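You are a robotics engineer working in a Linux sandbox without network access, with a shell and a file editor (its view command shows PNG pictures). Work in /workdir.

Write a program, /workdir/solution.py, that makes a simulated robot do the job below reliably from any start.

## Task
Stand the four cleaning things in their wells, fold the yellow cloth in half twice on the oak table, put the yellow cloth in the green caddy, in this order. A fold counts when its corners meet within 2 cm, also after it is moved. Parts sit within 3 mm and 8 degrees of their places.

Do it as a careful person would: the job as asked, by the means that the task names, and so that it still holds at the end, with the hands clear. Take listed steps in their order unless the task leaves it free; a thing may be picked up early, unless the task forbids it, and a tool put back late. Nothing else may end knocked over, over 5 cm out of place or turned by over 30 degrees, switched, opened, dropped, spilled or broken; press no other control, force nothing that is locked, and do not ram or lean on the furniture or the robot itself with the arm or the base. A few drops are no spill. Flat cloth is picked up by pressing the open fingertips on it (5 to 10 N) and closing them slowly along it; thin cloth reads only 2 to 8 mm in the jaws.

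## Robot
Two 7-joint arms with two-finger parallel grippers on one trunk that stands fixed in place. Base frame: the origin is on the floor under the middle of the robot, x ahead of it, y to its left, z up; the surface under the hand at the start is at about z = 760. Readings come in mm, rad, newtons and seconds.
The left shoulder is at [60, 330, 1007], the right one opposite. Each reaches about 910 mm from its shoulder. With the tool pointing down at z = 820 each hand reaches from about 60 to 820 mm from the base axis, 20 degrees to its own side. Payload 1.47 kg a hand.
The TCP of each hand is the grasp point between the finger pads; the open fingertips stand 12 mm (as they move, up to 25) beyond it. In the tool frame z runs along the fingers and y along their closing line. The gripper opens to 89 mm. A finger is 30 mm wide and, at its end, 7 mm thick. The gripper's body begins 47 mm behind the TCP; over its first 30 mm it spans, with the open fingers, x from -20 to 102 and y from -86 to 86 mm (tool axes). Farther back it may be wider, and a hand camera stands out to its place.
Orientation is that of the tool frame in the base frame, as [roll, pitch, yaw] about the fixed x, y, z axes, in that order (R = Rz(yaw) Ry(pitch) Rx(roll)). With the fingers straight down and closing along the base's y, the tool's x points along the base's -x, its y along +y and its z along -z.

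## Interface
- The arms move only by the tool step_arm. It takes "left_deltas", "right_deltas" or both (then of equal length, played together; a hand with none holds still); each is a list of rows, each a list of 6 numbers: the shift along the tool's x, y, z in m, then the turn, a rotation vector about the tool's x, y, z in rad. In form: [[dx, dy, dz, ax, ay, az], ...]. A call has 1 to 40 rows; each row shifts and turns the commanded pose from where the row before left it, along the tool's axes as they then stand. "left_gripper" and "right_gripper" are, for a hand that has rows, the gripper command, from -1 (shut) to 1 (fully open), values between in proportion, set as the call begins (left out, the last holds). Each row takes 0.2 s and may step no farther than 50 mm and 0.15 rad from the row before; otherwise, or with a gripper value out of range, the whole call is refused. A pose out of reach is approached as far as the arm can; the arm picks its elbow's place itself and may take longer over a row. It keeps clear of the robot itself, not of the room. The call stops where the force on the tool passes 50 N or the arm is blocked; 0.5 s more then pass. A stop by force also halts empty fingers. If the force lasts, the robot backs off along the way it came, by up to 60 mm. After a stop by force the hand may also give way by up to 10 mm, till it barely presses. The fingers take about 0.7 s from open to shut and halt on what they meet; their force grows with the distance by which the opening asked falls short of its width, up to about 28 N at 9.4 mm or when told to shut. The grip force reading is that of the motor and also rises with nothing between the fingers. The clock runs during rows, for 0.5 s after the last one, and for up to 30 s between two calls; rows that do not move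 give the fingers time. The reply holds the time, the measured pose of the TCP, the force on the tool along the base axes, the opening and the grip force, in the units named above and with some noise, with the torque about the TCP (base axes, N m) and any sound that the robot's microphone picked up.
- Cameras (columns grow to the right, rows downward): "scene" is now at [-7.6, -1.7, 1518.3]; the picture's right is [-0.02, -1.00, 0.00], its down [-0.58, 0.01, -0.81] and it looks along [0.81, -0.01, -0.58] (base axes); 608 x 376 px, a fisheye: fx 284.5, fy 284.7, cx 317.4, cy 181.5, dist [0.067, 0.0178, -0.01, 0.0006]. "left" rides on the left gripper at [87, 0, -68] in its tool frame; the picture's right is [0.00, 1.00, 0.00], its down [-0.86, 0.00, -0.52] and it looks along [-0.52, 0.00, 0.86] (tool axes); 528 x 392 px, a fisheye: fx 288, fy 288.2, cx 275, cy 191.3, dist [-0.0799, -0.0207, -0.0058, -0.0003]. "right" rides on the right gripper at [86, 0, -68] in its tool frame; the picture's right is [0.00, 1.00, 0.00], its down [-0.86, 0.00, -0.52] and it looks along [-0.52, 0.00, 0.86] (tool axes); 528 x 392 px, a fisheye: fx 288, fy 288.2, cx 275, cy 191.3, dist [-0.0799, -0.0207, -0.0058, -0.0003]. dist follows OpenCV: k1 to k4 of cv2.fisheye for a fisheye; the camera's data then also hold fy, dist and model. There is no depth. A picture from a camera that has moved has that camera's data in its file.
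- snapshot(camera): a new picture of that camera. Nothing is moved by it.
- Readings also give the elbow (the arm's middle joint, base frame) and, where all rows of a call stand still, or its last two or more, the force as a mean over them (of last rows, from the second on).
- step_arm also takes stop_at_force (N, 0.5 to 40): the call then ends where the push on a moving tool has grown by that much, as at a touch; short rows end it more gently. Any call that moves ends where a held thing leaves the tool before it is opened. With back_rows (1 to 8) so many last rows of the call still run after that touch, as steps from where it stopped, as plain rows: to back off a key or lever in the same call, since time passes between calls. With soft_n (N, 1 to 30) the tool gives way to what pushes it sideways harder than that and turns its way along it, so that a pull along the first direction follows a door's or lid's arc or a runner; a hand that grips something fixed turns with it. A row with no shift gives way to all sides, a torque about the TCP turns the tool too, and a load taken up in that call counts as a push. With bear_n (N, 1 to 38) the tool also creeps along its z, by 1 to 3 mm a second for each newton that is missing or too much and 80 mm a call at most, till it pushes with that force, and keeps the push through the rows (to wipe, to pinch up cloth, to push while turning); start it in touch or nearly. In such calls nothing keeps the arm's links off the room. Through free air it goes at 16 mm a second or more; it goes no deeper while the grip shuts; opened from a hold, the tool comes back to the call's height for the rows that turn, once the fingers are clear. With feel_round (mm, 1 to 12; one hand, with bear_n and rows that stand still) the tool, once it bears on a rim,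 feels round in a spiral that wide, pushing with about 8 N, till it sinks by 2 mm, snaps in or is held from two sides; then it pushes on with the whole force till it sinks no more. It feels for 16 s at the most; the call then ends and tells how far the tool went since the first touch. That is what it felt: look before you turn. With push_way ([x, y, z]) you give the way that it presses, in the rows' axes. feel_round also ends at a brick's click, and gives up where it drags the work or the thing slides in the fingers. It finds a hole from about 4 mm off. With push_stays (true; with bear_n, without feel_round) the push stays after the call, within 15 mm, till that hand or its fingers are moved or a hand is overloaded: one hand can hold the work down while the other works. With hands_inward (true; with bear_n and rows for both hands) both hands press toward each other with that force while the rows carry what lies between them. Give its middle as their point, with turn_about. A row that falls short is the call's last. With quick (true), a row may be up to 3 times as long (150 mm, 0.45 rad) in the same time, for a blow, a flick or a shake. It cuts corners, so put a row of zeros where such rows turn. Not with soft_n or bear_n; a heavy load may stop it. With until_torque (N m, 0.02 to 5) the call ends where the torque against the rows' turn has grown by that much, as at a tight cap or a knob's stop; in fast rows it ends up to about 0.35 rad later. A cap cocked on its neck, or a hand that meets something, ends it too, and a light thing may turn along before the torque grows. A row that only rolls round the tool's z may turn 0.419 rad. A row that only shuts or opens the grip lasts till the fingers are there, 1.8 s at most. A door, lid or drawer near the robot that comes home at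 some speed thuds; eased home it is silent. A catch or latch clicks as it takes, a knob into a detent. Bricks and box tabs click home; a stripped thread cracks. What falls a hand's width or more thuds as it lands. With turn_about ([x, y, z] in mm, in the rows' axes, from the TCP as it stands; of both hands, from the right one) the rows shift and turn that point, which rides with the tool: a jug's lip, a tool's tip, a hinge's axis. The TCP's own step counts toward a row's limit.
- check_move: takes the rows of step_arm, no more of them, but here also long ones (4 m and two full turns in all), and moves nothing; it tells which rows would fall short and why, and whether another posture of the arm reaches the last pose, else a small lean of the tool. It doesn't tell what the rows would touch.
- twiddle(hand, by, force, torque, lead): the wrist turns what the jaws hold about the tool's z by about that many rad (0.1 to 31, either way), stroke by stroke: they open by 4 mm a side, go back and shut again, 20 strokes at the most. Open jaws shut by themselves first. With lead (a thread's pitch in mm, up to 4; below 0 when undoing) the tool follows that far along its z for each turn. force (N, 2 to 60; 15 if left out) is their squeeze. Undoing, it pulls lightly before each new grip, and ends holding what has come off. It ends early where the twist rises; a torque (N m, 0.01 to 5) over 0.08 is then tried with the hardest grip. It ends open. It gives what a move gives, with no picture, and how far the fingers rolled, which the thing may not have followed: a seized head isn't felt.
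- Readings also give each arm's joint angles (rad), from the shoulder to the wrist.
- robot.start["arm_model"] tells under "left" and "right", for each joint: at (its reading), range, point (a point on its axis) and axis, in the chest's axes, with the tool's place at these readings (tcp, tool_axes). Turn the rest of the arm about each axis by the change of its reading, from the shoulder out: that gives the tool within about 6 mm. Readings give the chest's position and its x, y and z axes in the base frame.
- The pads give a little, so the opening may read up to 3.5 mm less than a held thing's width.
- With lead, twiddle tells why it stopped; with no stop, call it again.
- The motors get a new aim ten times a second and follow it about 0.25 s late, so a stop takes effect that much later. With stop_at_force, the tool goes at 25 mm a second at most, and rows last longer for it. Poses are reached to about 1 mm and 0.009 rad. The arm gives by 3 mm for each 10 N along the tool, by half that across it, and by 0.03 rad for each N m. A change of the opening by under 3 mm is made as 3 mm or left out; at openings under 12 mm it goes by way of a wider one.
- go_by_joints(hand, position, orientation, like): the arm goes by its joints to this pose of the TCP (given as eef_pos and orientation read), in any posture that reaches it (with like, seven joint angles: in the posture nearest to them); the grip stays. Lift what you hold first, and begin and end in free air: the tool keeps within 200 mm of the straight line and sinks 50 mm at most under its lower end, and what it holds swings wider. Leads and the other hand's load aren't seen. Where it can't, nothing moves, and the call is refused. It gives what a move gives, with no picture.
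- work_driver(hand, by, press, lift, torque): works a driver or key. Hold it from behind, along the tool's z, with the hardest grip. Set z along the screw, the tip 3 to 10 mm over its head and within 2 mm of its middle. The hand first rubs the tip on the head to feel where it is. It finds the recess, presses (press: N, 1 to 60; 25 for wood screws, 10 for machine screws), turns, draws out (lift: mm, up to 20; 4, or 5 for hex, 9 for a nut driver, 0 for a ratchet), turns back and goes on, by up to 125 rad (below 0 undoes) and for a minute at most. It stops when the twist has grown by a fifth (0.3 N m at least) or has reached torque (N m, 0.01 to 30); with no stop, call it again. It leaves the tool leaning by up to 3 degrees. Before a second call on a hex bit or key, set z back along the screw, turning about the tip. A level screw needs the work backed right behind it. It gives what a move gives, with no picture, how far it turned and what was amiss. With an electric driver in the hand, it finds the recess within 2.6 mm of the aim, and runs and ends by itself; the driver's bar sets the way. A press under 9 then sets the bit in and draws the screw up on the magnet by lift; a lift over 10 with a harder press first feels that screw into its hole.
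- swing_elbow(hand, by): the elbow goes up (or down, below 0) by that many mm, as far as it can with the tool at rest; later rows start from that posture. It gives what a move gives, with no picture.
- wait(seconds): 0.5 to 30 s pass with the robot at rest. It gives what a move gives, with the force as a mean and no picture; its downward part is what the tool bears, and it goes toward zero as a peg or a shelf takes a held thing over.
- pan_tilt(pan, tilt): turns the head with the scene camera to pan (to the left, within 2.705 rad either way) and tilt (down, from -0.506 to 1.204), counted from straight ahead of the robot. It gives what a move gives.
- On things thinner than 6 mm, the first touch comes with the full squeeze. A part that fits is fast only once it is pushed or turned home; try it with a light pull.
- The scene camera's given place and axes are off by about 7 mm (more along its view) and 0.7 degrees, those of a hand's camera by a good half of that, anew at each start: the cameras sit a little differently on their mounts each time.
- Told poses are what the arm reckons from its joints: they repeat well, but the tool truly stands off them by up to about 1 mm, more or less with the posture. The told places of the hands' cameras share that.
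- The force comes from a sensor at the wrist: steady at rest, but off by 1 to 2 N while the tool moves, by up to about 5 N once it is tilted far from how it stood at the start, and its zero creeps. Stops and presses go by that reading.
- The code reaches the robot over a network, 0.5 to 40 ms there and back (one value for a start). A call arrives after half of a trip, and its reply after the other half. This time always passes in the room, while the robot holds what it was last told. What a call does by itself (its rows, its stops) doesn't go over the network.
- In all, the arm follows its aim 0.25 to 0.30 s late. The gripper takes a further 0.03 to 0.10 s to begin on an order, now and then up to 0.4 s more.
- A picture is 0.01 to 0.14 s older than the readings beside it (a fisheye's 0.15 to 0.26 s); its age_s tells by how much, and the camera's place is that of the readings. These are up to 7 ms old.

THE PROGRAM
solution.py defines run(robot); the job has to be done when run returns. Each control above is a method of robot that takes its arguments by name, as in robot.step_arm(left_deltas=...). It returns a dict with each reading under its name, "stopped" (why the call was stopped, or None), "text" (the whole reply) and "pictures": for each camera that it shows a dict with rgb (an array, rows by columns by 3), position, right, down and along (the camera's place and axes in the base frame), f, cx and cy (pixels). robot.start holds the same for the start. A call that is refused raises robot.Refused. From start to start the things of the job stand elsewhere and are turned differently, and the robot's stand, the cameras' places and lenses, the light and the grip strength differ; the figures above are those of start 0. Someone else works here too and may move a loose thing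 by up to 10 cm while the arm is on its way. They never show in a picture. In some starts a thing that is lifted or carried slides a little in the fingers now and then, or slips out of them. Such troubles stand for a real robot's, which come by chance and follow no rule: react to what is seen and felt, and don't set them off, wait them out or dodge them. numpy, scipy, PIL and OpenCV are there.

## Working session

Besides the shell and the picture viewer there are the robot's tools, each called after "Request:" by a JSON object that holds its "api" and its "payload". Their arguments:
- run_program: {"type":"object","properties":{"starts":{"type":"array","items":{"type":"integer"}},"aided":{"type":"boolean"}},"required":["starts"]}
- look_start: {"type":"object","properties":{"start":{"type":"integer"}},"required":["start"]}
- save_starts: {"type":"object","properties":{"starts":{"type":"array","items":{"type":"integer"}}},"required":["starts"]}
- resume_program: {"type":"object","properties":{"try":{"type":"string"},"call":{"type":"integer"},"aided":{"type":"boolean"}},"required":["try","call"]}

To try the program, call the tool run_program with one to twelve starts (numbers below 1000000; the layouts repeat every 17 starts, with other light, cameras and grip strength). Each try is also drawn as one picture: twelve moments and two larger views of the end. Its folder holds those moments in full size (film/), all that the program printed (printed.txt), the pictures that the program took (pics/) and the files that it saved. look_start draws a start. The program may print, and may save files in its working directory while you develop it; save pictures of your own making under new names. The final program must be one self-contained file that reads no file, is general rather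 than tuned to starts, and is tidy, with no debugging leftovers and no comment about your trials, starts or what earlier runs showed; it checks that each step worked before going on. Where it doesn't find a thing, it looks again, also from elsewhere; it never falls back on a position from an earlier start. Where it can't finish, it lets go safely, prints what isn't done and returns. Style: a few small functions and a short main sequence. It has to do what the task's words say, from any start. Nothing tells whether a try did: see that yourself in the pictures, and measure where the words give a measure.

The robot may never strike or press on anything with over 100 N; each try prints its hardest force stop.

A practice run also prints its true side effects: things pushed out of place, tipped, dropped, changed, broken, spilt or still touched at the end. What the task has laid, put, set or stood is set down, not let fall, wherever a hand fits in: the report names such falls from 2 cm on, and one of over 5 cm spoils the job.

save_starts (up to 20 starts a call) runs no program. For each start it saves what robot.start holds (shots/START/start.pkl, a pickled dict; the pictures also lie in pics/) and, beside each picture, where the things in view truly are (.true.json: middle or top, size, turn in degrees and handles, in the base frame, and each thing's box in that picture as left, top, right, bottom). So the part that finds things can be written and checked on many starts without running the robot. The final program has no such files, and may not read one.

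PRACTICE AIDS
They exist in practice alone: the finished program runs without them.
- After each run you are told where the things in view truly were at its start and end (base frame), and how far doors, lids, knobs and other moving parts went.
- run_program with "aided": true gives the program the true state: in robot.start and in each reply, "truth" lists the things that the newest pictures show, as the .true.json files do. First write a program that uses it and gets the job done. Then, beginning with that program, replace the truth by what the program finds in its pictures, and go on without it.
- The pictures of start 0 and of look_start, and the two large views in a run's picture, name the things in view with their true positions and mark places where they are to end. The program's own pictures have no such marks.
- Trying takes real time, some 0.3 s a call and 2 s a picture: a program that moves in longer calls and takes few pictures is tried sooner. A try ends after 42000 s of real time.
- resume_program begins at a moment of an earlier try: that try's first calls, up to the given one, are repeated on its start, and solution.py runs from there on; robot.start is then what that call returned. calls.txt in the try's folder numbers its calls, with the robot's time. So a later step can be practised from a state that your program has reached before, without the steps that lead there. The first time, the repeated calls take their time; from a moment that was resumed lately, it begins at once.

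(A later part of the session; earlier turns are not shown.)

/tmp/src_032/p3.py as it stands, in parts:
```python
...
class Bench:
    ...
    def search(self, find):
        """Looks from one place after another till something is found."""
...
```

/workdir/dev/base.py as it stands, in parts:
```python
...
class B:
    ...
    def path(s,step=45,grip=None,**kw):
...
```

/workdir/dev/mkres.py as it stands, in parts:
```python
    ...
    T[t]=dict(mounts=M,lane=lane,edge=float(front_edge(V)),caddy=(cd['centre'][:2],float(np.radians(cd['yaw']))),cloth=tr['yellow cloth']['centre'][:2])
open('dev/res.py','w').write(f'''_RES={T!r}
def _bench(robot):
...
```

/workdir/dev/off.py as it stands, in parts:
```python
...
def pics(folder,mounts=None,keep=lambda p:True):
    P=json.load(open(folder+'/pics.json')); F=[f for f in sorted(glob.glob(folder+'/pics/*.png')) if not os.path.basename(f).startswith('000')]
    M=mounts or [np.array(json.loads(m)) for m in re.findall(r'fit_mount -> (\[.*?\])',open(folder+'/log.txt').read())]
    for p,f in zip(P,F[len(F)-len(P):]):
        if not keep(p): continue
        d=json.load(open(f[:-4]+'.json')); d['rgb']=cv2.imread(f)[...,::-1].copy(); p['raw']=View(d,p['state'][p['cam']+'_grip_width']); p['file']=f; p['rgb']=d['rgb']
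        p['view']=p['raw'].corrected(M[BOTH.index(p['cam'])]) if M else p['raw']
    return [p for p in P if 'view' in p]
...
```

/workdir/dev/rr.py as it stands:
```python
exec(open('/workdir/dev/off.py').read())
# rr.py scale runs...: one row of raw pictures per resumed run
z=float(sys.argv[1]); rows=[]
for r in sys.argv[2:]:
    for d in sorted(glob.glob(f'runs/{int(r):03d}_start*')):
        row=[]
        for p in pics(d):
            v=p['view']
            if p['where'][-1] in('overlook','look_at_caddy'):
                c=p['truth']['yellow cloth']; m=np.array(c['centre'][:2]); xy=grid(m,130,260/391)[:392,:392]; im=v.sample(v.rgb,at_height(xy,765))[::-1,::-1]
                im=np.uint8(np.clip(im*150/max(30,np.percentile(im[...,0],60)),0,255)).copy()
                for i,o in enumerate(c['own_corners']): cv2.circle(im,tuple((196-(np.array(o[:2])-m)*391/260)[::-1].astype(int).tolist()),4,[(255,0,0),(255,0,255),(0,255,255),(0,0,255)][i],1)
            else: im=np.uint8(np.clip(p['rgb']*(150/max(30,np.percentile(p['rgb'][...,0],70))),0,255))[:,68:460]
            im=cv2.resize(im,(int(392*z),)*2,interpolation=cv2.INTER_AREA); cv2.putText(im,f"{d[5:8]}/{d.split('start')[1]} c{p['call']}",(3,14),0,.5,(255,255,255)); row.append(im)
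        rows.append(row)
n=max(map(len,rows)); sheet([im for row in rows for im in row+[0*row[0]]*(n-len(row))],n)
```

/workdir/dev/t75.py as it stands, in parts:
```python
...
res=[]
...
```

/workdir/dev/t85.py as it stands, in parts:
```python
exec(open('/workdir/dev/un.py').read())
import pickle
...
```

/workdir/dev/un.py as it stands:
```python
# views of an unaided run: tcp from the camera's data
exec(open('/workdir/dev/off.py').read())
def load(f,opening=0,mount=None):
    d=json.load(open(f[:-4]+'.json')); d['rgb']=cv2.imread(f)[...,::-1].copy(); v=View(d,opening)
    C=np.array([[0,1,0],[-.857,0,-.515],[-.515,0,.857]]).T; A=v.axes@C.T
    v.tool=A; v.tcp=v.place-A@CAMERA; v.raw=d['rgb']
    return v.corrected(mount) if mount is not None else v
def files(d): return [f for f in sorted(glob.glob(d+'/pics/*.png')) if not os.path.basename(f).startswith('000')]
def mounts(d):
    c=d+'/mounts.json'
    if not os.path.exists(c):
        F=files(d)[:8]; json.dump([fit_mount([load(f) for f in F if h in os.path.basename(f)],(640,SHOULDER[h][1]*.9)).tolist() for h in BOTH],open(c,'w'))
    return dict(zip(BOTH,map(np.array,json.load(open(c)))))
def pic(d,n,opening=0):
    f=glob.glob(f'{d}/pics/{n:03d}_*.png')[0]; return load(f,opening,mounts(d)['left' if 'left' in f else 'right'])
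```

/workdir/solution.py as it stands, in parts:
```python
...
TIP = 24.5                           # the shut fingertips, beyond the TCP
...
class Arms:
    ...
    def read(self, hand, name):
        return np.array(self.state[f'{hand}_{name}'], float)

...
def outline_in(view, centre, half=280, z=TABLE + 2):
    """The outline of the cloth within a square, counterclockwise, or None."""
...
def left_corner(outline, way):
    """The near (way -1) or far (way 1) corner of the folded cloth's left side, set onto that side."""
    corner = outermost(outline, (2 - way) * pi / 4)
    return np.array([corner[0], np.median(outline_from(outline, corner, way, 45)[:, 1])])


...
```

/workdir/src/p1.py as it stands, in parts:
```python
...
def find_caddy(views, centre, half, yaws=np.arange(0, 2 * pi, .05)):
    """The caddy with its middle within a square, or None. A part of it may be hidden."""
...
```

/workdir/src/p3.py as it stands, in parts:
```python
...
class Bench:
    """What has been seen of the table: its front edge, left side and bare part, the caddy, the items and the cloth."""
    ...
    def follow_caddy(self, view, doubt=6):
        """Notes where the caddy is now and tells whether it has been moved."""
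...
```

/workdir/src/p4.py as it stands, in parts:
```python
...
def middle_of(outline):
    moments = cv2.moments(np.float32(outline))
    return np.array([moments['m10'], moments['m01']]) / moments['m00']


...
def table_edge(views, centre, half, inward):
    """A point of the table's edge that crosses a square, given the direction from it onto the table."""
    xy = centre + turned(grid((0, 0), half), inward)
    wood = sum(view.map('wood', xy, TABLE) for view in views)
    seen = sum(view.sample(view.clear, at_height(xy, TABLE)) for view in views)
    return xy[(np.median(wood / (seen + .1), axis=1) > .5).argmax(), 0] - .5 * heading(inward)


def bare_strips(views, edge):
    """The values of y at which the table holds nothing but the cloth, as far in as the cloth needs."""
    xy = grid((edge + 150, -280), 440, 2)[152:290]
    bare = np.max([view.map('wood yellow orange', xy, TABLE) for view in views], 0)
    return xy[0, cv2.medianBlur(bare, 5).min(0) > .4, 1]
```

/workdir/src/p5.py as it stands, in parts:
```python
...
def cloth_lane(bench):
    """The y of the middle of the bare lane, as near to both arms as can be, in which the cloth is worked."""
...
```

View /workdir/v/b.png

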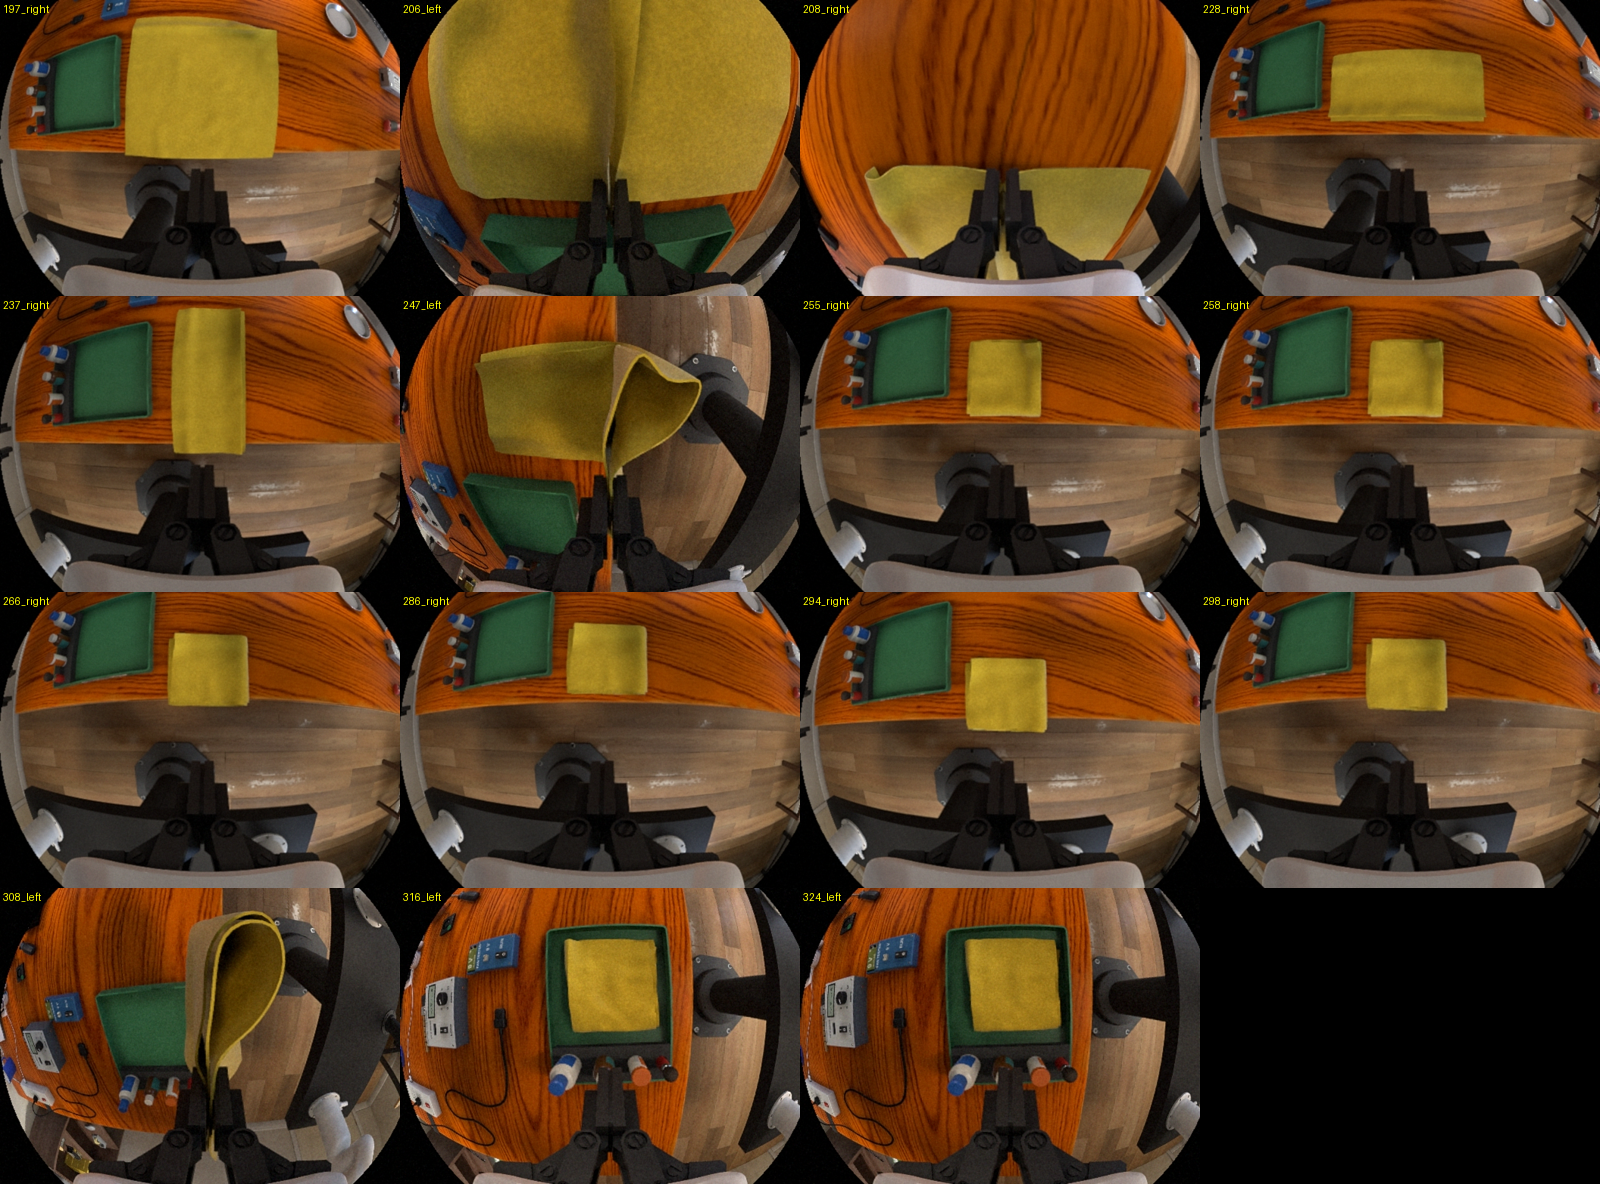

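View /workdir/v/a.png

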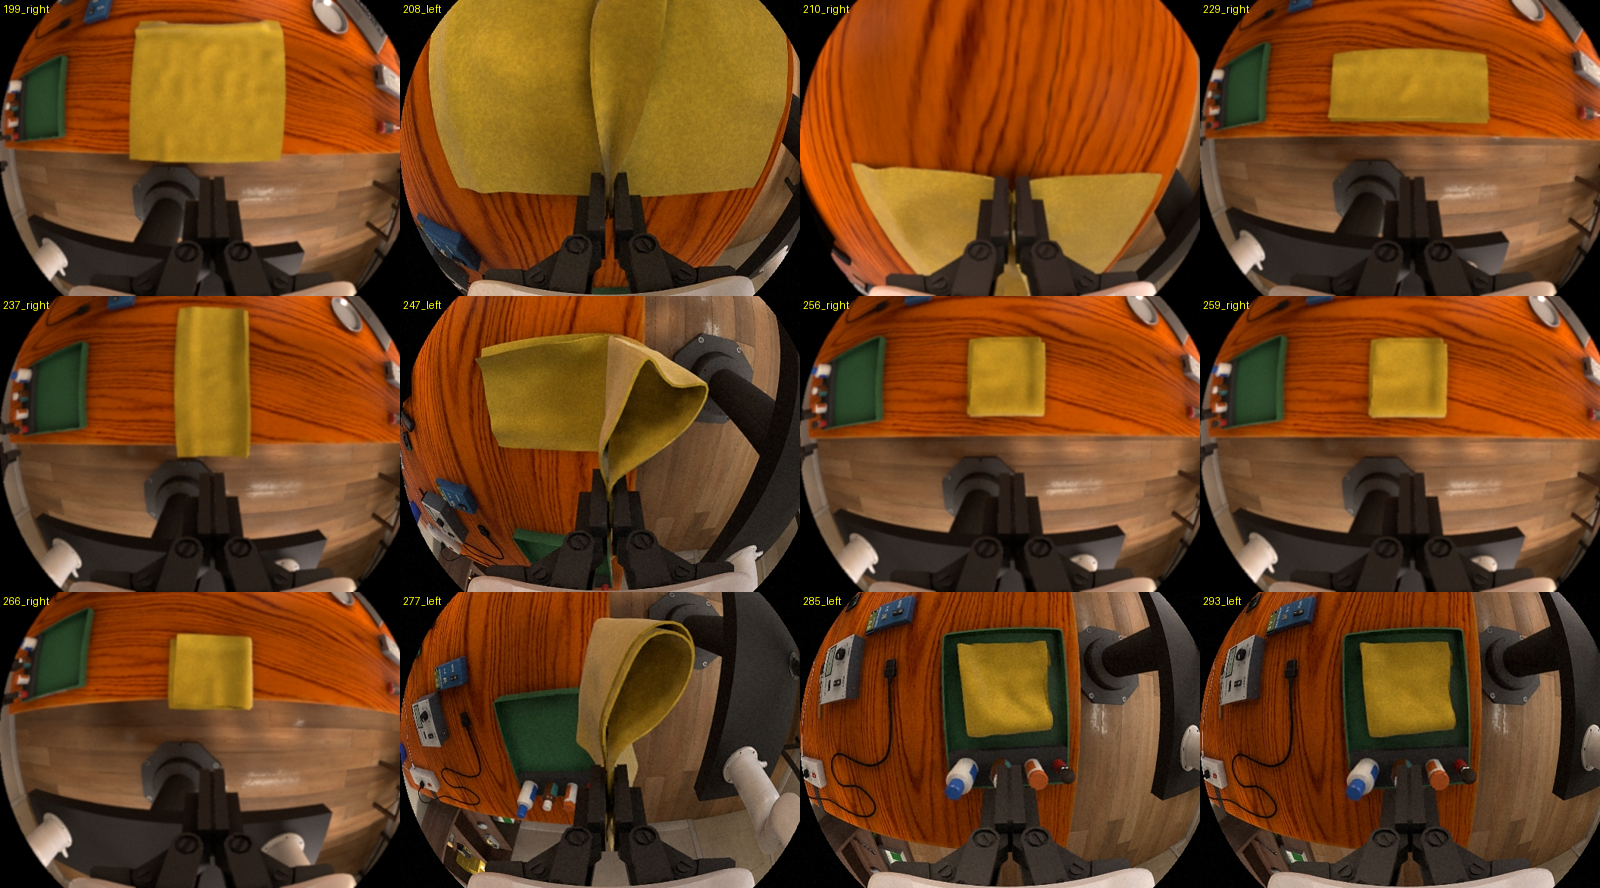

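```bash
cd /workdir && cat dev/offs.py dev/shim.py; ls runs | cut -c1-3 | sort | uniq -c | tr '\n' ' '; python3 dev/offs.py runs/078_* runs/083_* 2>&1 | cut -c1-220
```

```text
import sys,glob,re,json,numpy as np
# offs.py runs: signed corner offsets. frame of fold 2: (along strip=x, across=y); layers from the bottom: 1,2,3,0
def rot(v,a): return v@np.array([[np.cos(a),np.sin(a)],[-np.sin(a),np.cos(a)]])
f=lambda v:'%4.0f%4.0f'%tuple(v)
print('start legs(L,R)    w       | f1: 3-0    2-1  | fold2 rel 1: 2 / 3 / 0   | stack edge rel 1 (same frame) w | final rel 1  max')
for r in sys.argv[1:]:
  for d in sorted(glob.glob(f'runs/{int(r):03d}_start*')):
    L=open(d+'/log.txt').read(); 
    def T(rx,k=-1):
        m=re.findall(rx+r'.*? T (\[\[.*?\]\])',L); return np.array(json.loads(m[k]),float) if m else None
    legs=re.findall(r'legs (\[.*?\])',L); w=re.findall(r'pinch -> .*? w (\S+) (\S+) c.*\n   legs',L)
    P=json.load(open(d+'/pics.json'))
    def at(rx,k):
        Q=[p for p in P if re.search(rx,' '.join(p['where']))]; return np.array(Q[k]['truth']['yellow cloth']['own_corners'],float) if Q else None
    s=f"{d.split('start')[1]:>3} {len(legs)}x{legs[-1] if legs else '':14} {' '.join(w[-1]) if w else '':8}|"
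    o=at('fold_again turn_to_edge',0)
    if o is not None: s+=f"{f((o[3]-o[0])[:2])} {f((o[2]-o[1])[:2])}|"
    for o,a in ((at('put_in_caddy turn_to_edge',0),0),(at('put_in_caddy scoop square_up',-1),-np.pi/2)):
        if o is not None: s+=' '.join(f(rot((o[i]-o[1])[:2],a)) for i in (2,3,0))+'|'
    s+=' '.join(re.findall(r'shut (\S+)',L.split('fold_again ->')[-1])) if 'fold_again ->' in L else ''
    if 'put_in_caddy ->' in L:
        o=T('FINAL'); c=np.array(P[-1]['truth']['yellow cloth']['centre']); a=np.arctan2(*(o.mean(0)-c)[1::-1]); yaw=np.radians(P[-1]['truth']['green caddy']['yaw'])
        a=yaw+np.round((a-np.pi/4-yaw)/(np.pi/2))*np.pi/2
        s+='|'+' '.join(f(rot((o[i]-o[1])[:2],-a)) for i in (2,3,0))+' max %.0f'%np.linalg.norm(o[:,None]-o,axis=2).max()
    print(s)


# ======== development shim
import time, traceback, json, pickle, warnings
warnings.simplefilter('ignore')
_LOG = open('log.txt', 'w'); _T = {}; _S = {'calls': 0, 'pics': [], 't0': time.time(), 'stack': []}
def _r(x):
    if isinstance(x, (np.ndarray, float, np.floating)): return np.round(x, 2 if np.max(np.abs(x), initial=0) < 10 else 1).tolist()
    if isinstance(x, Item): return x.name
    if isinstance(x, (tuple, list)): return [_r(y) for y in x]
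    if isinstance(x, dict): return {_r(k): _r(v) for k, v in x.items()}
    return x if isinstance(x, (str, int, bool, type(None))) else '.'
def log(*a): print(*[_r(x) for x in a], file=_LOG, flush=True)
class _Spy:
    def __init__(s, r): s.r = r; s.start = r.start; s.Refused = r.Refused; s.note(r.start)
    def note(s, rep):
        for x in rep.get('truth') or []: _T[x['name'] + ('T' if 'top' in x else '')] = x
        if 'left_eef_pos' in rep: _S['s'] = rep
    def __getattr__(s, n):
        def f(**k):
            rep = getattr(s.r, n)(**k); s.note(rep); _S['calls'] += 1
            if n == 'snapshot':
                _S['pics'].append(dict(call=_S['calls'], cam=k['camera'], where=[f.name for f in traceback.extract_stack()[:-1] if 'solution' in f.filename and f.name not in ('g', 'run', 'look')],
                    state={a: b for a, b in _S['s'].items() if a.startswith(('left_', 'right_'))}, truth={a: b for a, b in _T.items() if a in _KEEP}))
                json.dump(_S['pics'], open('pics.json', 'w'))
            elif rep.get('stopped') or 'feel_round' in k:
                log('   ! call', _S['calls'], [a for a in k if not a.endswith(('deltas', 'gripper'))], (rep.get("stopped") or "")[:110].replace("the force on the tool changed by as much as was asked; the commanded pose now li","touch"), *_hands([h for h in BOTH if h + '_deltas' in k]), rep['text'][:260] if 'feel_round' in k else '')
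            return rep
        return f
_KEEP = [i.name for i in ITEMS] + ['green caddy', 'yellow cloth']
def _hands(hs=BOTH):
    s = _S['s']; return [f"{h[0]}{np.round(s[h+'_eef_pos'],1).tolist()} F{s[h+'_contact_force']} w{s[h+'_grip_width']}" for h in hs]
def _truth(name, a):
    it = [x for x in a if isinstance(x, Item)]
    if it and it[0].name in _T:
        t = _T[it[0].name]; return ['T', t['centre'], t.get('tilt')]
    if 'caddy' in name and 'green caddy' in _T: return ['T', _T['green caddy']['centre'][:2], round(np.radians(_T['green caddy']['yaw']) % (2 * pi), 3)]
    c = _T.get('yellow cloth')
    if c and name in _CLOTH:
        o = np.array(c['own_corners']); return ['T', o.astype(int).tolist(), 'gaps', [round(float(norm(o[i] - o[j]))) for i, j in ((0, 3), (1, 2), (0, 1), (2, 3))], 'max', round(float(norm(o[:, None] - o, axis=2).max())), c['lies_open']]
    return []
_CLOTH = ()
def _watch(*names):
    for name in names:
        def make(f, name):
            def g(*a, **k):
                try: r = f(*a, **k)
                except Exception as e:
                    log('XX', name, repr(e)[:160], 'line', [t.lineno for t in traceback.extract_tb(e.__traceback__) if t.name != 'g'], *_hands(), *_truth(name, a), 'c', _S['calls']); raise
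                log(name, *[x for x in a if isinstance(x, (Item, str))], '->', r, *_truth(name, a), 'c', _S['calls'], 't', _S['s']['t']); return r
            return g
        if name in globals(): globals()[name] = make(globals()[name], name)
def _main(robot, body):
    try: body(_Spy(robot))
    except Exception: log('EXC', [l.strip() for l in traceback.format_exc().splitlines() if 'line' in l or l[0] != ' '][-4:])
    log('END t', _S['s']['t'], 'wall', round(time.time() - _S['t0']))
_mv=Arms.move
def _move(self,*g,**o):
    try: return _mv(self,*g,**o)
    except Failed as e:
        if 'reach' in str(e):
            log('   SHORT',g[-1],{h:self.pose(h) for h in g[-1]},[self.state[h+'_joint angles'] for h in g[-1]],self.state['text'][:200])
            st=self.step; self.step=lambda rows,**k:log('   CHECK',self.robot.check_move(**{h+'_deltas':rows[h].tolist() for h in rows})['text'][:900])
            self.attempt(g[-1]); self.step=st
        raise
Arms.move=_move
      1 002       1 003       1 004       6 005       3 006       4 007       4 008       6 009       1 010       6 011       6 012       1 013       1 014       1 015       8 016      12 017       8 018       4 019       8 020       3 021       7 022       4 023       6 024       5 025      10 026       8 027       8 028       8 029       5 030       1 031      10 032      12 033      10 034       1 035       1 036       1 037       1 038       1 039       1 040       1 041       1 042      12 043       1 044       1 045       1 046       1 047       1 048       1 049      12 050      12 051       6 052       8 053       8 054      12 055       1 056      10 057       1 058       8 059      10 060       1 061       1 062       1 063       1 064       1 065      12 066       1 067       1 068       1 069       1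 070       1 071       1 072       1 073       1 074       1 075       1 076       1 077      12 078       1 079       1 080       1 081       1 082       4 083      12 084      12 085       1 086       1 087       1 088       1 089      12 090      12 091      12 093      12 094 start legs(L,R)    w       | f1: 3-0    2-1  | fold2 rel 1: 2 / 3 / 0   | stack edge rel 1 (same frame) w | final rel 1  max
Traceback (most recent call last):
  File "/workdir/dev/offs.py", line 7, in <module>
    for d in sorted(glob.glob(f'runs/{int(r):03d}_start*')):
                                      ~~~^^^
ValueError: invalid literal for int() with base 10: 'runs/078_start144'
```

```bash
cd /workdir && grep -v "^ *lay\|follow\|in_well\|pick_item\|insert_item" runs/078_start174/log.txt | cut -c1-260 | tail -40; cat dev/r11.py; df -h /workdir | tail -1
```

```text
   ! call 62 ['stop_at_force'] stopped in row 17 (left hand): the force on the tool changed by as much as was asked; the commanded pose now l l[419.9, 255.5, 825.9] F[0.4, 0.0, -0.1] w23.6 
   shut 29.6 27.9
   ! call 83 ['stop_at_force'] stopped in row 17 (left hand): the force on the tool changed by as much as was asked; the commanded pose now l l[467.2, 254.0, 819.7] F[-0.1, 0.2, 0.7] w29.6 
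   shut 34.4 28.3
   ! call 104 ['stop_at_force'] stopped in row 8 (left hand): touch l[527.7, 254.5, 864.2] F[-0.2, 0.1, 0.5] w34.4 
   ! call 112 ['stop_at_force'] stopped in row 17 (left hand): the force on the tool changed by as much as was asked; the commanded pose now l l[524.8, 254.4, 842.3] F[-0.1, -0.1, 0.2] w34.4 
stand_items -> None c 119 t 177.1
cloth_lane -> -206.0 c 119 t 177.1
slide -> None T [[429, -65, 761], [362, -122, 761], [365, -259, 761], [521, -90, 761]] gaps [95, 137, 88, 230] max 230 0.28 c 127 t 188.8
fetch_heap -> . T [[429, -65, 761], [362, -122, 761], [365, -259, 761], [521, -90, 761]] gaps [95, 137, 88, 230] max 230 0.28 c 133 t 194.5
is_pleated -> False c 133 t 194.5
is_pleated -> False c 133 t 194.5
is_pleated -> False c 133 t 194.5
is_pleated -> False c 133 t 194.5
pinch -> True T [[429, -65, 761], [362, -122, 761], [364, -258, 761], [503, -88, 761]] gaps [77, 136, 88, 220] max 220 0.29 w 2.5 0.0 c 144 t 209.3
pinch -> True T [[428, -65, 761], [362, -122, 761], [364, -240, 761], [496, -94, 770]] gaps [74, 118, 87, 197] max 197 0.29 w 2.5 2.5 c 153 t 220.9
draw_taut -> 267.5 T [[393, -57, 792], [380, -319, 800], [403, -343, 1030], [404, -65, 1031]] gaps [239, 232, 262, 278] max 372 0.09 w 2.5 2.5 c 159 t 228.5
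spread -> None T [[322, -50, 761], [325, -342, 762], [565, -341, 761], [612, -65, 761]] gaps [290, 240, 292, 280] max 399 0.93 c 167 t 242.1
pinch -> True T [[353, -50, 761], [354, -341, 762], [561, -346, 762], [585, -60, 761]] gaps [232, 207, 291, 287] max 364 0.78 w 3.6 3.2 c 175 t 260.0
   legs [117.5, 115.4] aim [148.0, 145.2] act [148.5, 144.4]
pinch_middles -> True T [[353, -50, 761], [354, -341, 762], [561, -346, 762], [585, -60, 761]] gaps [232, 207, 291, 287] max 364 0.78 c 179 t 262.2
draw_taut -> 281.5 T [[505, -59, 801], [498, -343, 804], [504, -353, 807], [508, -66, 805]] gaps [9, 12, 284, 287] max 294 0.07 w 3.6 3.2 c 185 t 268.2
fold_once -> None T [[492, -59, 761], [490, -345, 761], [492, -353, 761], [494, -66, 762]] gaps [7, 8, 286, 287] max 294 0.5 c 194 t 279.9
check_fold -> [[430.0, -205.5], 0.0, [141.0, 305.0]] c 197 t 284.1
slide -> None T [[313, -80, 757], [603, -88, 761], [611, -85, 761], [320, -78, 763]] gaps [9, 9, 290, 291] max 298 0.48 c 203 t 295.7
square_up -> [317.0, -75.0] T [[313, -80, 757], [603, -88, 761], [611, -85, 761], [320, -78, 763]] gaps [9, 9, 290, 291] max 298 0.48 c 206 t 300.0
   shut 2.9 27.9
scoop -> [341.0, -127.0, 26.0] T [[314, -89, 772], [603, -88, 761], [611, -85, 761], [321, -85, 769]] gaps [9, 9, 289, 290] max 297 0.46 w 2.9 0.0 c 212 t 313.5
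has_flap -> False c 223 t 333.0
smooth_flap -> None T [[576, -95, 771], [562, -85, 761], [570, -81, 762], [576, -91, 768]] gaps [5, 9, 20, 13] max 20 0.24 c 223 t 333.0
fold_again -> None T [[576, -95, 771], [562, -85, 761], [570, -81, 762], [576, -91, 768]] gaps [5, 9, 20, 13] max 20 0.24 c 223 t 333.0
check_fold -> [[502.6, -145.6], -0.07, [158.9, 144.7]] c 226 t 334.9
slide -> None T [[332, -72, 771], [323, -85, 760], [319, -79, 760], [327, -71, 767]] gaps [6, 7, 19, 13] max 19 0.25 c 231 t 345.1
square_up -> [318.9, -70.0] T [[332, -72, 771], [323, -85, 760], [319, -79, 760], [327, -71, 767]] gaps [6, 7, 19, 13] max 19 0.25 c 234 t 349.3
   shut 4.0 27.8
scoop -> [341.0, -122.0, 24.1] T [[341, -71, 790], [330, -86, 780], [325, -79, 782], [336, -70, 784]] gaps [8, 9, 21, 14] max 21 0.24 w 4.0 0.0 c 240 t 364.8
check_fold -> [[465.4, 129.4], -0.04, [138.4, 151.8]] c 253 t 394.4
put_in_caddy -> None T [[406, 58, 765], [402, 75, 775], [397, 64, 777], [404, 56, 767]] gaps [3, 12, 20, 15] max 21 0.22 c 253 t 394.4
FINAL T [[406, 58, 765], [402, 75, 775], [397, 64, 777], [404, 56, 767]] gaps [3, 12, 20, 15] max 21 0.22 ['T', [455.0, 161.0], 4.7]
END t 394.4 wall 840
def _body(robot):
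    bench=_bench(robot); arms=bench.arms; tray=bench.caddy.point(29); yaw=wrap(bench.caddy.yaw, azimuth(LEFT, tray) - pi - .4, pi)
    def say(s):
        T=np.array(_T['yellow cloth']['own_corners']); log(s,(turned(T[:,:2]-tray,-yaw)*[1,-1]).round().astype(int).tolist(),(T[:,2]-764).tolist(),'max',round(float(norm(T[:,None]-T,axis=2).max())),'tip',tips_of(arms.pose(LEFT))[2]-764,arms.read(LEFT,'contact_force'))
    outline=outline_in(arms.look(LEFT),tray,130,TRAY+6); corner=outermost(outline,yaw-pi/4); say('before')
    at=lambda a,b,h:{LEFT:tips_at(LEFT,corner+turned((-a,b),yaw),TRAY-TABLE+h,yaw,limit=640)}
    arms.move(at(*_P[0][:2],140),stride=30); arms.move(*(at(*p) for p in _P),stride=10); say('stroked')
    arms.stay([LEFT],_N,bear_n=_F); say('pressed')
    arms.lift([LEFT],140,stride=25); say('lifted'); bench.look_at_caddy(); say('FINAL')
/dev/vda        252G  5.5G   76G   7% /
```

```bash
cd /workdir && python3 dev/offs.py 66 78 83 2>&1 | cut -c1-220; cat runs/094_start201/calls.txt | sed -n 355,380p | tr '\n' ';'; echo; sed -n 215,280p runs/094_start202/calls.txt| tr '\n' ';'
```

```text
start legs(L,R)    w       | f1: 3-0    2-1  | fold2 rel 1: 2 / 3 / 0   | stack edge rel 1 (same frame) w | final rel 1  max
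141 1x[117.1, 115.3] 4.4 4.0 |   0  -6    4  -6|   6   4    7  -1    7  -3|   6   3    6   1    6  -1|4.4|  10   5    8   5    7   4 max 11
144 0x                       |
151 1x[118.8, 114.9] 3.6 3.6 |   1  -6    5  -6|   5   7    5  -2    6  -3|   5   5    6   0    5   1|4.0 4.4|  12   6    7   9    4  13 max 23
152 1x[116.3, 114.0] 4.4 3.2 |   3  -6    3  -8|   6   4   10  -1    9  -3|   7   4   10   0    9  -2|4.4|   5  10   -3  15   -2  13 max 17
153 1x[116.3, 115.6] 4.1 4.1 |   3  -4    6  -9|   8   7   10  -3    9  -5|   8   7   10  -2    9  -5|4.3|   7  11   -0  12   -2  12 max 15
154 3x[118.7, 110.7] 3.9 3.6 |   2  -3   28 -18|  15  28   15  23   14  20|  15  24   16  23   13  23|3.9 4.5|  29  12   23  14   24  12 max 33
156 3x[116.7, 115.3] 4.2 4.2 |   2  -2    3  -3|   2   3    6  -3    4  -5|   2   2    6  -2    4  -3|4.6|   5   2    4   5    2   3 max 8
157 1x[116.8, 114.9] 4.5 3.5 |   4  -4    7  -9|   8   7   10  -2    8  -5|   8   8   11  -2    8  -5|4.5|   8  12    4  12    8   4 max 15
158 1x[116.7, 114.5] 4.5 3.8 |  -4 -13    5  -7|   7   6    1  -8    7  -5|   6   7    1  -7    7  -4|4.5|   7   7    0   2    8   9 max 18
159 1x[116.3, 114.5] 4.4 3.9 |  -2  -9    6  -6|   4   7    6  -1    4  -9|   5   7    5   0    4  -8|4.4|   4   7    2   8   -1   7 max 14
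163 1x[118.7, 115.8] 4.3 3.1 |   0  -7    4  -9|   6   6    8  -2    9  -3|   6   5    7  -2    9  -3|4.3|   2   9    1  11    1  11 max 14
164 5x[115.9, 115.7] 3.9 2.3 |   2  -6    5  -7|   6   5    6  -3    2  -3|   5   2    5  -1    2   0|4.4|   8   6    3   5    1   5 max 12
144 1x[116.7, 114.4] 3.9 3.9 |   4  -4    4  -7|   5   4   11  -2   10  -5|   6   4   11  -3   10  -5|4.4|   7  10    3  14    5  12 max 15
154 1x[116.2, 116.0] 3.6 3.9 |   0  -7    5  -7|   6   5    8  -1    7  -2|   6   5    7  -1    6  -1|4.5|   6  11    5  11    9   7 max 21
165 1x[116.6, 115.2] 4.0 4.0 |   1  -6    5 -10|   9   6    8  -3   10  -7|   9   6    8  -3   10  -6|4.0|  10   8    4  13    3  16 max 18
166 1x[118.2, 116.0] 4.4 4.0 |   3  -4    4  -6|   4   7    8  -1    6  -4|   4   7    8   0    7  -3|4.4|  10   8    4  14    4  13 max 15
167 1x[115.9, 116.1] 3.5 3.2 |   3  -4    9  -8|   8   8    7   0    6  -2|   8   9    7   1    6  -2|4.5|   9   7    8   6    2   5 max 13
168 1x[117.4, 114.7] 3.9 3.9 |   1  -2    7  -6|   6   7    0   0   -1  -4|   5   8    0   0   -2  -2|3.9|  11   6    8   4    5   4 max 13
169 1x[116.5, 113.7] 4.0 3.2 |   2  -4    6  -8|   8   6   -7   3   -6   0|   8   6   -7   4   -7   1|4.5|   9   7   11  -7   10  -8 max 16
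170 1x[116.6, 113.8] 4.4 3.2 |   4  -3    6  -8|   7   6    7   1    6  -3|   7   7    7   1    6  -2|4.4|   7   6    3   6    4   5 max 11
171 1x[118.0, 115.8] 4.0 3.2 |   3  -3    5  -8|   6   7    6   0    7  -6|   7   7    6  -2    6  -5|4.0|   9  11    2  11   -1   9 max 15
172 1x[117.0, 114.9] 3.6 3.2 |   2  -2   10  -8|   7  10    4   3    2  -1|   7  10    3   4    2   0|4.4|  11  10    5   9    0   7 max 15
173 1x[117.0, 116.0] 3.5 4.1 |   1   1    2  -1|   2   2    6   0    3  -4|   2   4    6   0    3  -3|4.3|   9   2    8   6   10   4 max 14
174 1x[117.5, 115.4] 3.6 3.2 |   2  -7    2  -8|   8   4   14  -6   14 -10|   6   4   14  -4   13  -9|4.0|   5  11   -2  19   -4  17 max 21
144 0x                       |
154 0x                       |
165 0x                       |
168 0x                       |
355 608.2 s snapshot;356 611.8 s step_arm;357 613.4 s step_arm;358 614.3 s step_arm;359 615.5 s step_arm;360 618.8 s step_arm;361 619.9 s wait;362 619.9 s snapshot;363 622.1 s step_arm;364 623.0 s go_by_joints;365 625.3 s step_arm;366 627.9 s step_arm;367 629.5 s step_arm;368 630.5 s step_arm;369 631.6 s step_arm;370 635.0 s step_arm;371 636.0 s wait;372 636.1 s snapshot;373 639.3 s step_arm;374 640.5 s step_arm;375 641.9 s step_arm;376 644.2 s step_arm;377 645.4 s go_by_joints;378 647.9 s step_arm;379 649.0 s wait;380 649.0 s snapshot;
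215 322.2 s step_arm;216 323.6 s step_arm;217 325.8 s step_arm;218 326.8 s go_by_joints;219 329.2 s step_arm;220 330.2 s wait;221 330.2 s snapshot;222 331.0 s step_arm;223 332.0 s wait;224 332.0 s snapshot;225 334.4 s step_arm;226 335.9 s step_arm;227 339.7 s step_arm;228 340.8 s step_arm;229 344.0 s step_arm;230 345.0 s wait;231 345.0 s snapshot;232 347.6 s step_arm;233 348.9 s go_by_joints;234 351.4 s step_arm;235 355.2 s step_arm;236 356.9 s step_arm;237 358.1 s step_arm;238 359.2 s step_arm;239 364.1 s step_arm;240 365.9 s step_arm;241 366.7 s go_by_joints;242 370.2 s step_arm;243 371.8 s step_arm;244 372.9 s step_arm;245 373.9 s step_arm;246 374.8 s step_arm;247 378.2 s step_arm;248 379.2 s wait;249 379.2 s snapshot;250 382.9 s step_arm;251 384.5 s step_arm;252 385.7 s step_arm;253 386.8 s step_arm;254 387.8 s step_arm;255 391.1 s step_arm;256 392.1 s wait;257 392.1 s snapshot;258 393.7 s step_arm;259 394.8 s wait;260 394.8 s snapshot;261 398.1 s step_arm;262 398.9 s go_by_joints;263 401.0 s step_arm;264 404.8 s step_arm;265 405.7 s step_arm;266 406.9 s step_arm;267 409.8 s step_arm;268 411.1 s step_arm;269 412.1 s wait;270 412.1 s snapshot;271 418.4 s step_arm;272 423.2 s step_arm;273 424.1 s step_arm;274 427.4 s step_arm;275 433.2 s step_arm;276 434.2 s wait;277 434.2 s snapshot;278 440.5 s step_arm;279 444.5 s step_arm;280 446.0 s step_arm;
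```

```bash
cd /workdir && cat > dev/t90.py <<'E'
exec(open('/workdir/dev/off.py').read())
f=lambda v:' '.join('%4.0f'%x for x in np.ravel(v))
print('start | est far - c1, c2 | depth est, true(0,3 at grip) | in carry: 0,3 rel tips (tool x, z) | landed 0,3 rel target | c1 moved | 0,3 rel 1')
for r in sys.argv[1:]:
  src=open(glob.glob(f'runs/{int(r):03d}_start*/solution.py')[0]).read(); print(r,re.findall(r'x, y = far - .*',src))
  aim=re.findall(r'x, y = far - (.*)',src)[0]
  for d in sorted(glob.glob(f'runs/{int(r):03d}_start*')):
    L=open(d+'/log.txt').read()
    if 'fold_again ->' not in L: continue
    P=pics(d,keep=lambda p:p['where'][-1]=='fold_again')
    if not P: continue
    p=P[-1]; o=np.array(p['truth']['yellow cloth']['own_corners'],float)
    m=re.search(r'scoop -> (\[.*?\]) T (\[\[.*?\]\])',L); x,y,depth=json.loads(m[1]); og=np.array(json.loads(m[2]),float)
    sq=re.findall(r'square_up -> (\[.*?\]) T (\[\[.*?\]\])',L.split('scoop ->')[0])[-1]; cs=np.array(json.loads(sq[0])); os_=np.array(json.loads(sq[1]),float)
    outline=outline_in(p['view'],(x+120,y)); far=left_corner(outline,1)
    s=p['state']; A=Rotation.from_euler('xyz',s['left_orientation']).as_matrix(); tips=np.array(s['left_eef_pos'])+TIP*A[:,2]
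    of=np.array(json.loads(re.search(r'fold_again -> .*? T (\[\[.*?\]\])',L)[1]),float)
    tx=far-eval(aim)
    rel=(o[[0,3]]-tips)
    print(d.split('start')[1],'|',f(far-o[1,:2]),f(far-o[2,:2]),'| sq',f(cs[0]-os_[[0,3],0]),f(os_[[0,3],2]-760),'d',f(depth),f(x-og[[0,3],0]),'|',f(rel[:,[1,2]]),'|',f(of[[0,3],:2]-tx),'|',f(of[1,:2]-o[1,:2]),'|',f(of[[0,3],:2]-of[1,:2]),'flap' if 'has_flap -> True' in L else '')
E
python3 dev/t90.py 66 78
```

```text
start | est far - c1, c2 | depth est, true(0,3 at grip) | in carry: 0,3 rel tips (tool x, z) | landed 0,3 rel target | c1 moved | 0,3 rel 1
66 ['x, y = far - [depth + 4, INSET + 6.5]']
141 |    6    6    0    2 | sq    2   -3   -4    7 d   33   30   23 |   49   24   52   18 |   37   50   37   52 |   -1    1 |    7   -3    7   -1 
151 |    6    7    1    1 | sq    2   -2   -5    3 d   29   28   22 |   48   20   52   14 |   33   48   32   49 |    0    0 |    6   -3    5   -2 
152 |    8    9    1    5 | sq    6    0   -2    3 d   26   27   20 |   44   21   50   15 |   31   46   32   48 |    0    0 |    9   -3   10   -1 
153 |    6    5   -2   -1 | sq    4   -0   -3    3 d   26   26   21 |   46   19   51   14 |   34   48   34   50 |    0    0 |    9   -5   10   -3 
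154 |   13   30   -2    3 | sq    2   -1   -2    3 d   26   23   20 |   49   16   54   13 |   31   50   32   53 |    0    1 |   14   20   15   23 
156 |    2    5    0    2 | sq    4    3   -4    2 d   25   25   22 |   44   20   50   16 |   31   48   33   50 |    0    0 |    4   -5    6   -3 
157 |    8    9    0    1 | sq    2   -0   -3    2 d   30   27   22 |   46   19   52   14 |   34   46   36   48 |    0    1 |    8   -5   10   -2 
158 |    5    6   -2    0 | sq    6   -8   -3   11 d   26   26   10 |   48   20   47    6 |   32   48   26   44 |    0    0 |    7   -5    1   -8 
159 |    3    8   -2    1 | sq    1   -8   -3   17 d   31   27   14 |   47   22   51   11 |   52   10   54   18 |   16  -31 |    4   -9    6   -1 flap
163 |    7    7    1    2 | sq    4   -4   -3    5 d   26   27   17 |   47   18   50   10 |   32   48   32   50 |    0    0 |    9   -3    8   -2 
164 |    2    4   -4   -1 | sq    2   -2   -1    6 d   30   27   19 |   49   23   52   17 |   34   52   38   52 |    0    0 |    2   -3    6   -3 
78 ['x, y = far - [depth + 6.5, INSET + 6.5]']
144 |    9    8    2    4 | sq    4    0   -2    2 d   25   25   21 |   45   19   51   14 |   34   46   34   48 |    1    0 |   10   -5   11   -2 
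154 |    7    7    0    2 | sq    4   -2   -3   13 d   26   25   15 |   49   20   52   10 |   32   50   33   51 |    0    0 |    7   -2    8   -1 
165 |   10    6    0    0 | sq    4   -0   -5    2 d   26   24   17 |   46   22   51   15 |   33   46   31   50 |    1    1 |   10   -7    8   -3 
166 |    6    7    2    3 | sq    4   -0    0    4 d   24   22   16 |   46   17   52   12 |   30   47   32   50 |    0    0 |    6   -4    8   -1 
167 |    7    9   -1    1 | sq    4    0   -1    3 d   24   21   16 |   47   18   53   12 |   29   48   30   50 |    0    0 |    6   -2    7    0 
168 |    5   10   -1    2 | sq   -1   -2   -3    1 d   27   23   20 |   45   15   51   13 |   28   46   28   50 |    0    1 |   -1   -4    0    0 
169 |    4    9   -4    3 | sq   -0   -4    0    4 d   28   22   17 |   47   17   52   12 |   25   50   24   52 |    0    0 |   -6    0   -7    3 
170 |    7    8    0    2 | sq    3    0   -3    4 d   29   28   24 |   44   22   51   17 |   34   48   36   52 |    0    0 |    6   -3    7    1 
171 |    8   10    2    5 | sq    4    0   -3    4 d   26   24   20 |   43   18   50   13 |   31   43   30   49 |    0    0 |    7   -6    6    0 
172 |    5    8   -2   -2 | sq    0   -0   -6    0 d   29   24   23 |   48   19   53   17 |   32   49   34   53 |    0    0 |    2   -1    4    3 
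173 |    7    6    6    3 | sq    2    3   -3    2 d   26   22   21 |   47   17   53   16 |   28   48   32   52 |    0    0 |    3   -4    6    0 
174 |   11    6    4    3 | sq    4   -3   -3    3 d   26   27   20 |   43   19   48   11 |   34   44   34   48 |   -1    1 |   14  -10   14   -6 
```

```bash
cd /workdir && cat > dev/mkres2.py <<'E'
# table of bench states for resumes from UNAIDED runs: DIR:CALL ... (appends to dev/res.json)
exec(open('/workdir/dev/un.py').read())
T=json.load(open('dev/res.json')) if os.path.exists('dev/res.json') else {}
for a in sys.argv[1:]:
    d,c=a.split(':'); d='runs/'+d; calls=[l.split() for l in open(d+'/calls.txt') if l.split()[0].isdigit()]
    t=[float(l[1]) for l in calls if l[0]==c][0]; M=mounts(d); F=files(d)
    n=sum(l[3]=='snapshot' and int(l[0])<=int(c) for l in calls); F=F[:n]
    L=lambda f:load(f,0,M['left' if 'left' in os.path.basename(f) else 'right'])
    V=[L(f) for f in F[:8]]; b=Bench(None); b.edge=table_edge(V,(450,-230),220,0)[0]; b.bare=bare_strips(V,b.edge); b.caddy=find_caddy(V,(580,100),260)
    right=[i for i,f in enumerate(F) if i>=8 and 'right' in os.path.basename(f)]
    if right: b.follow_caddy(L(F[right[0]-1]))
    cloth=middle_of(outline_in(L(F[right[-1]]),(b.edge+120,-230))) if right else (b.edge+160,-250)
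    T[str(t)]=dict(name=a,mounts=[M[h].round(2).tolist() for h in BOTH],lane=float(cloth_lane(b)),edge=float(b.edge),caddy=(b.caddy.middle.round(1).tolist(),float(b.caddy.yaw)),cloth=np.round(cloth,1).tolist())
    print(t,T[str(t)],os.path.basename(F[-1]))
json.dump(T,open('dev/res.json','w'))
s=open('dev/res.py').read().split('\n',1)[1]
open('dev/res.py','w').write('_RES='+repr({float(k):v for k,v in T.items()})+'\n'+s)
E
grep -n snapshot runs/094_start204/calls.txt | tail -12 | tr '\n' ';'; echo; grep snapshot runs/094_start201/calls.txt | tail -8 | tr '\n' ';'; echo; head -3 runs/094_start204/calls.txt; python3 dev/mkres2.py 094_start202:257 094_start201:362; cat dev/r8.py; cat v.sh
```

```text
170:170 248.4 s snapshot;178:178 264.8 s snapshot;180:180 265.8 s snapshot;198:198 287.8 s snapshot;205:205 301.3 s snapshot;214:214 319.9 s snapshot;222:222 332.4 s snapshot;225:225 334.2 s snapshot;232:232 346.7 s snapshot;242:242 365.9 s snapshot;249:249 388.6 s snapshot;256:256 408.9 s snapshot;
328 569.5 s snapshot;346 592.5 s snapshot;355 608.2 s snapshot;362 619.9 s snapshot;372 636.1 s snapshot;380 649.0 s snapshot;394 664.8 s snapshot;408 680.7 s snapshot;
1 1.1 s step_arm
2 3.9 s step_arm
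3 4.9 s wait
392.1 {'name': '094_start202:257', 'mounts': [[-0.37, -4.3, -0.89, -1.99, -0.18, -0.33], [3.73, 2.22, -4.73, 1.04, 0.69, -0.18]], 'lane': -252.91491096506553, 'edge': 433.5, 'caddy': ([573.6, 44.8], 4.752222222222223), 'cloth': [474.8, -189.4]} 294_right.png
619.9 {'name': '094_start201:362', 'mounts': [[2.9, -0.62, -6.25, 0.24, -0.3, -1.44], [3.86, 1.44, -1.85, -1.54, -1.6, 0.01]], 'lane': -310.20087232888187, 'edge': 383.5, 'caddy': ([558.2, 1.0], 3.1544444444444446), 'cloth': [501.8, -254.3]} 406_right.png
def _body(robot):
    bench=_bench(robot); x,y=tips_of(bench.arms.pose(LEFT))[:2]; log('held',*_tr('overlook',[]),bench.arms.read(LEFT,'grip_width'))
    bench.arms.move(*(pitched(bench, x + on, y, height, pitch)
                      for on, height, pitch in ((5, 60, .7), (35, 130, 1.2), (55, 200, 1.4))), stride=25)
    log('lifted',*_tr('overlook',[]),bench.arms.read(LEFT,'grip_width'))
    lay_in_tray(bench); bench.look_at_caddy(); log('FINAL',*_tr('overlook',[]),*_tr('caddy',[]))
#!/bin/bash
# v.sh RUN [cols] [scale]: log and pictures of a resumed run
cd /workdir; date; python lg.py $1 | cut -c1-190 | tail -n +5; python dev/rr.py ${3:-0.9} $1 && python - <<F
import cv2,numpy as np
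im=cv2.imread('/workdir/v/a.png'); h=im.shape[0]; n=im.shape[1]//h; c=${2:-4}; T=[im[:,i*h:(i+1)*h] for i in range(n)]; T+=[0*T[0]]*(-n%c)
cv2.imwrite('/workdir/v/a.png',np.vstack([np.hstack(T[i:i+c]) for i in range(0,len(T),c)]))
F
```

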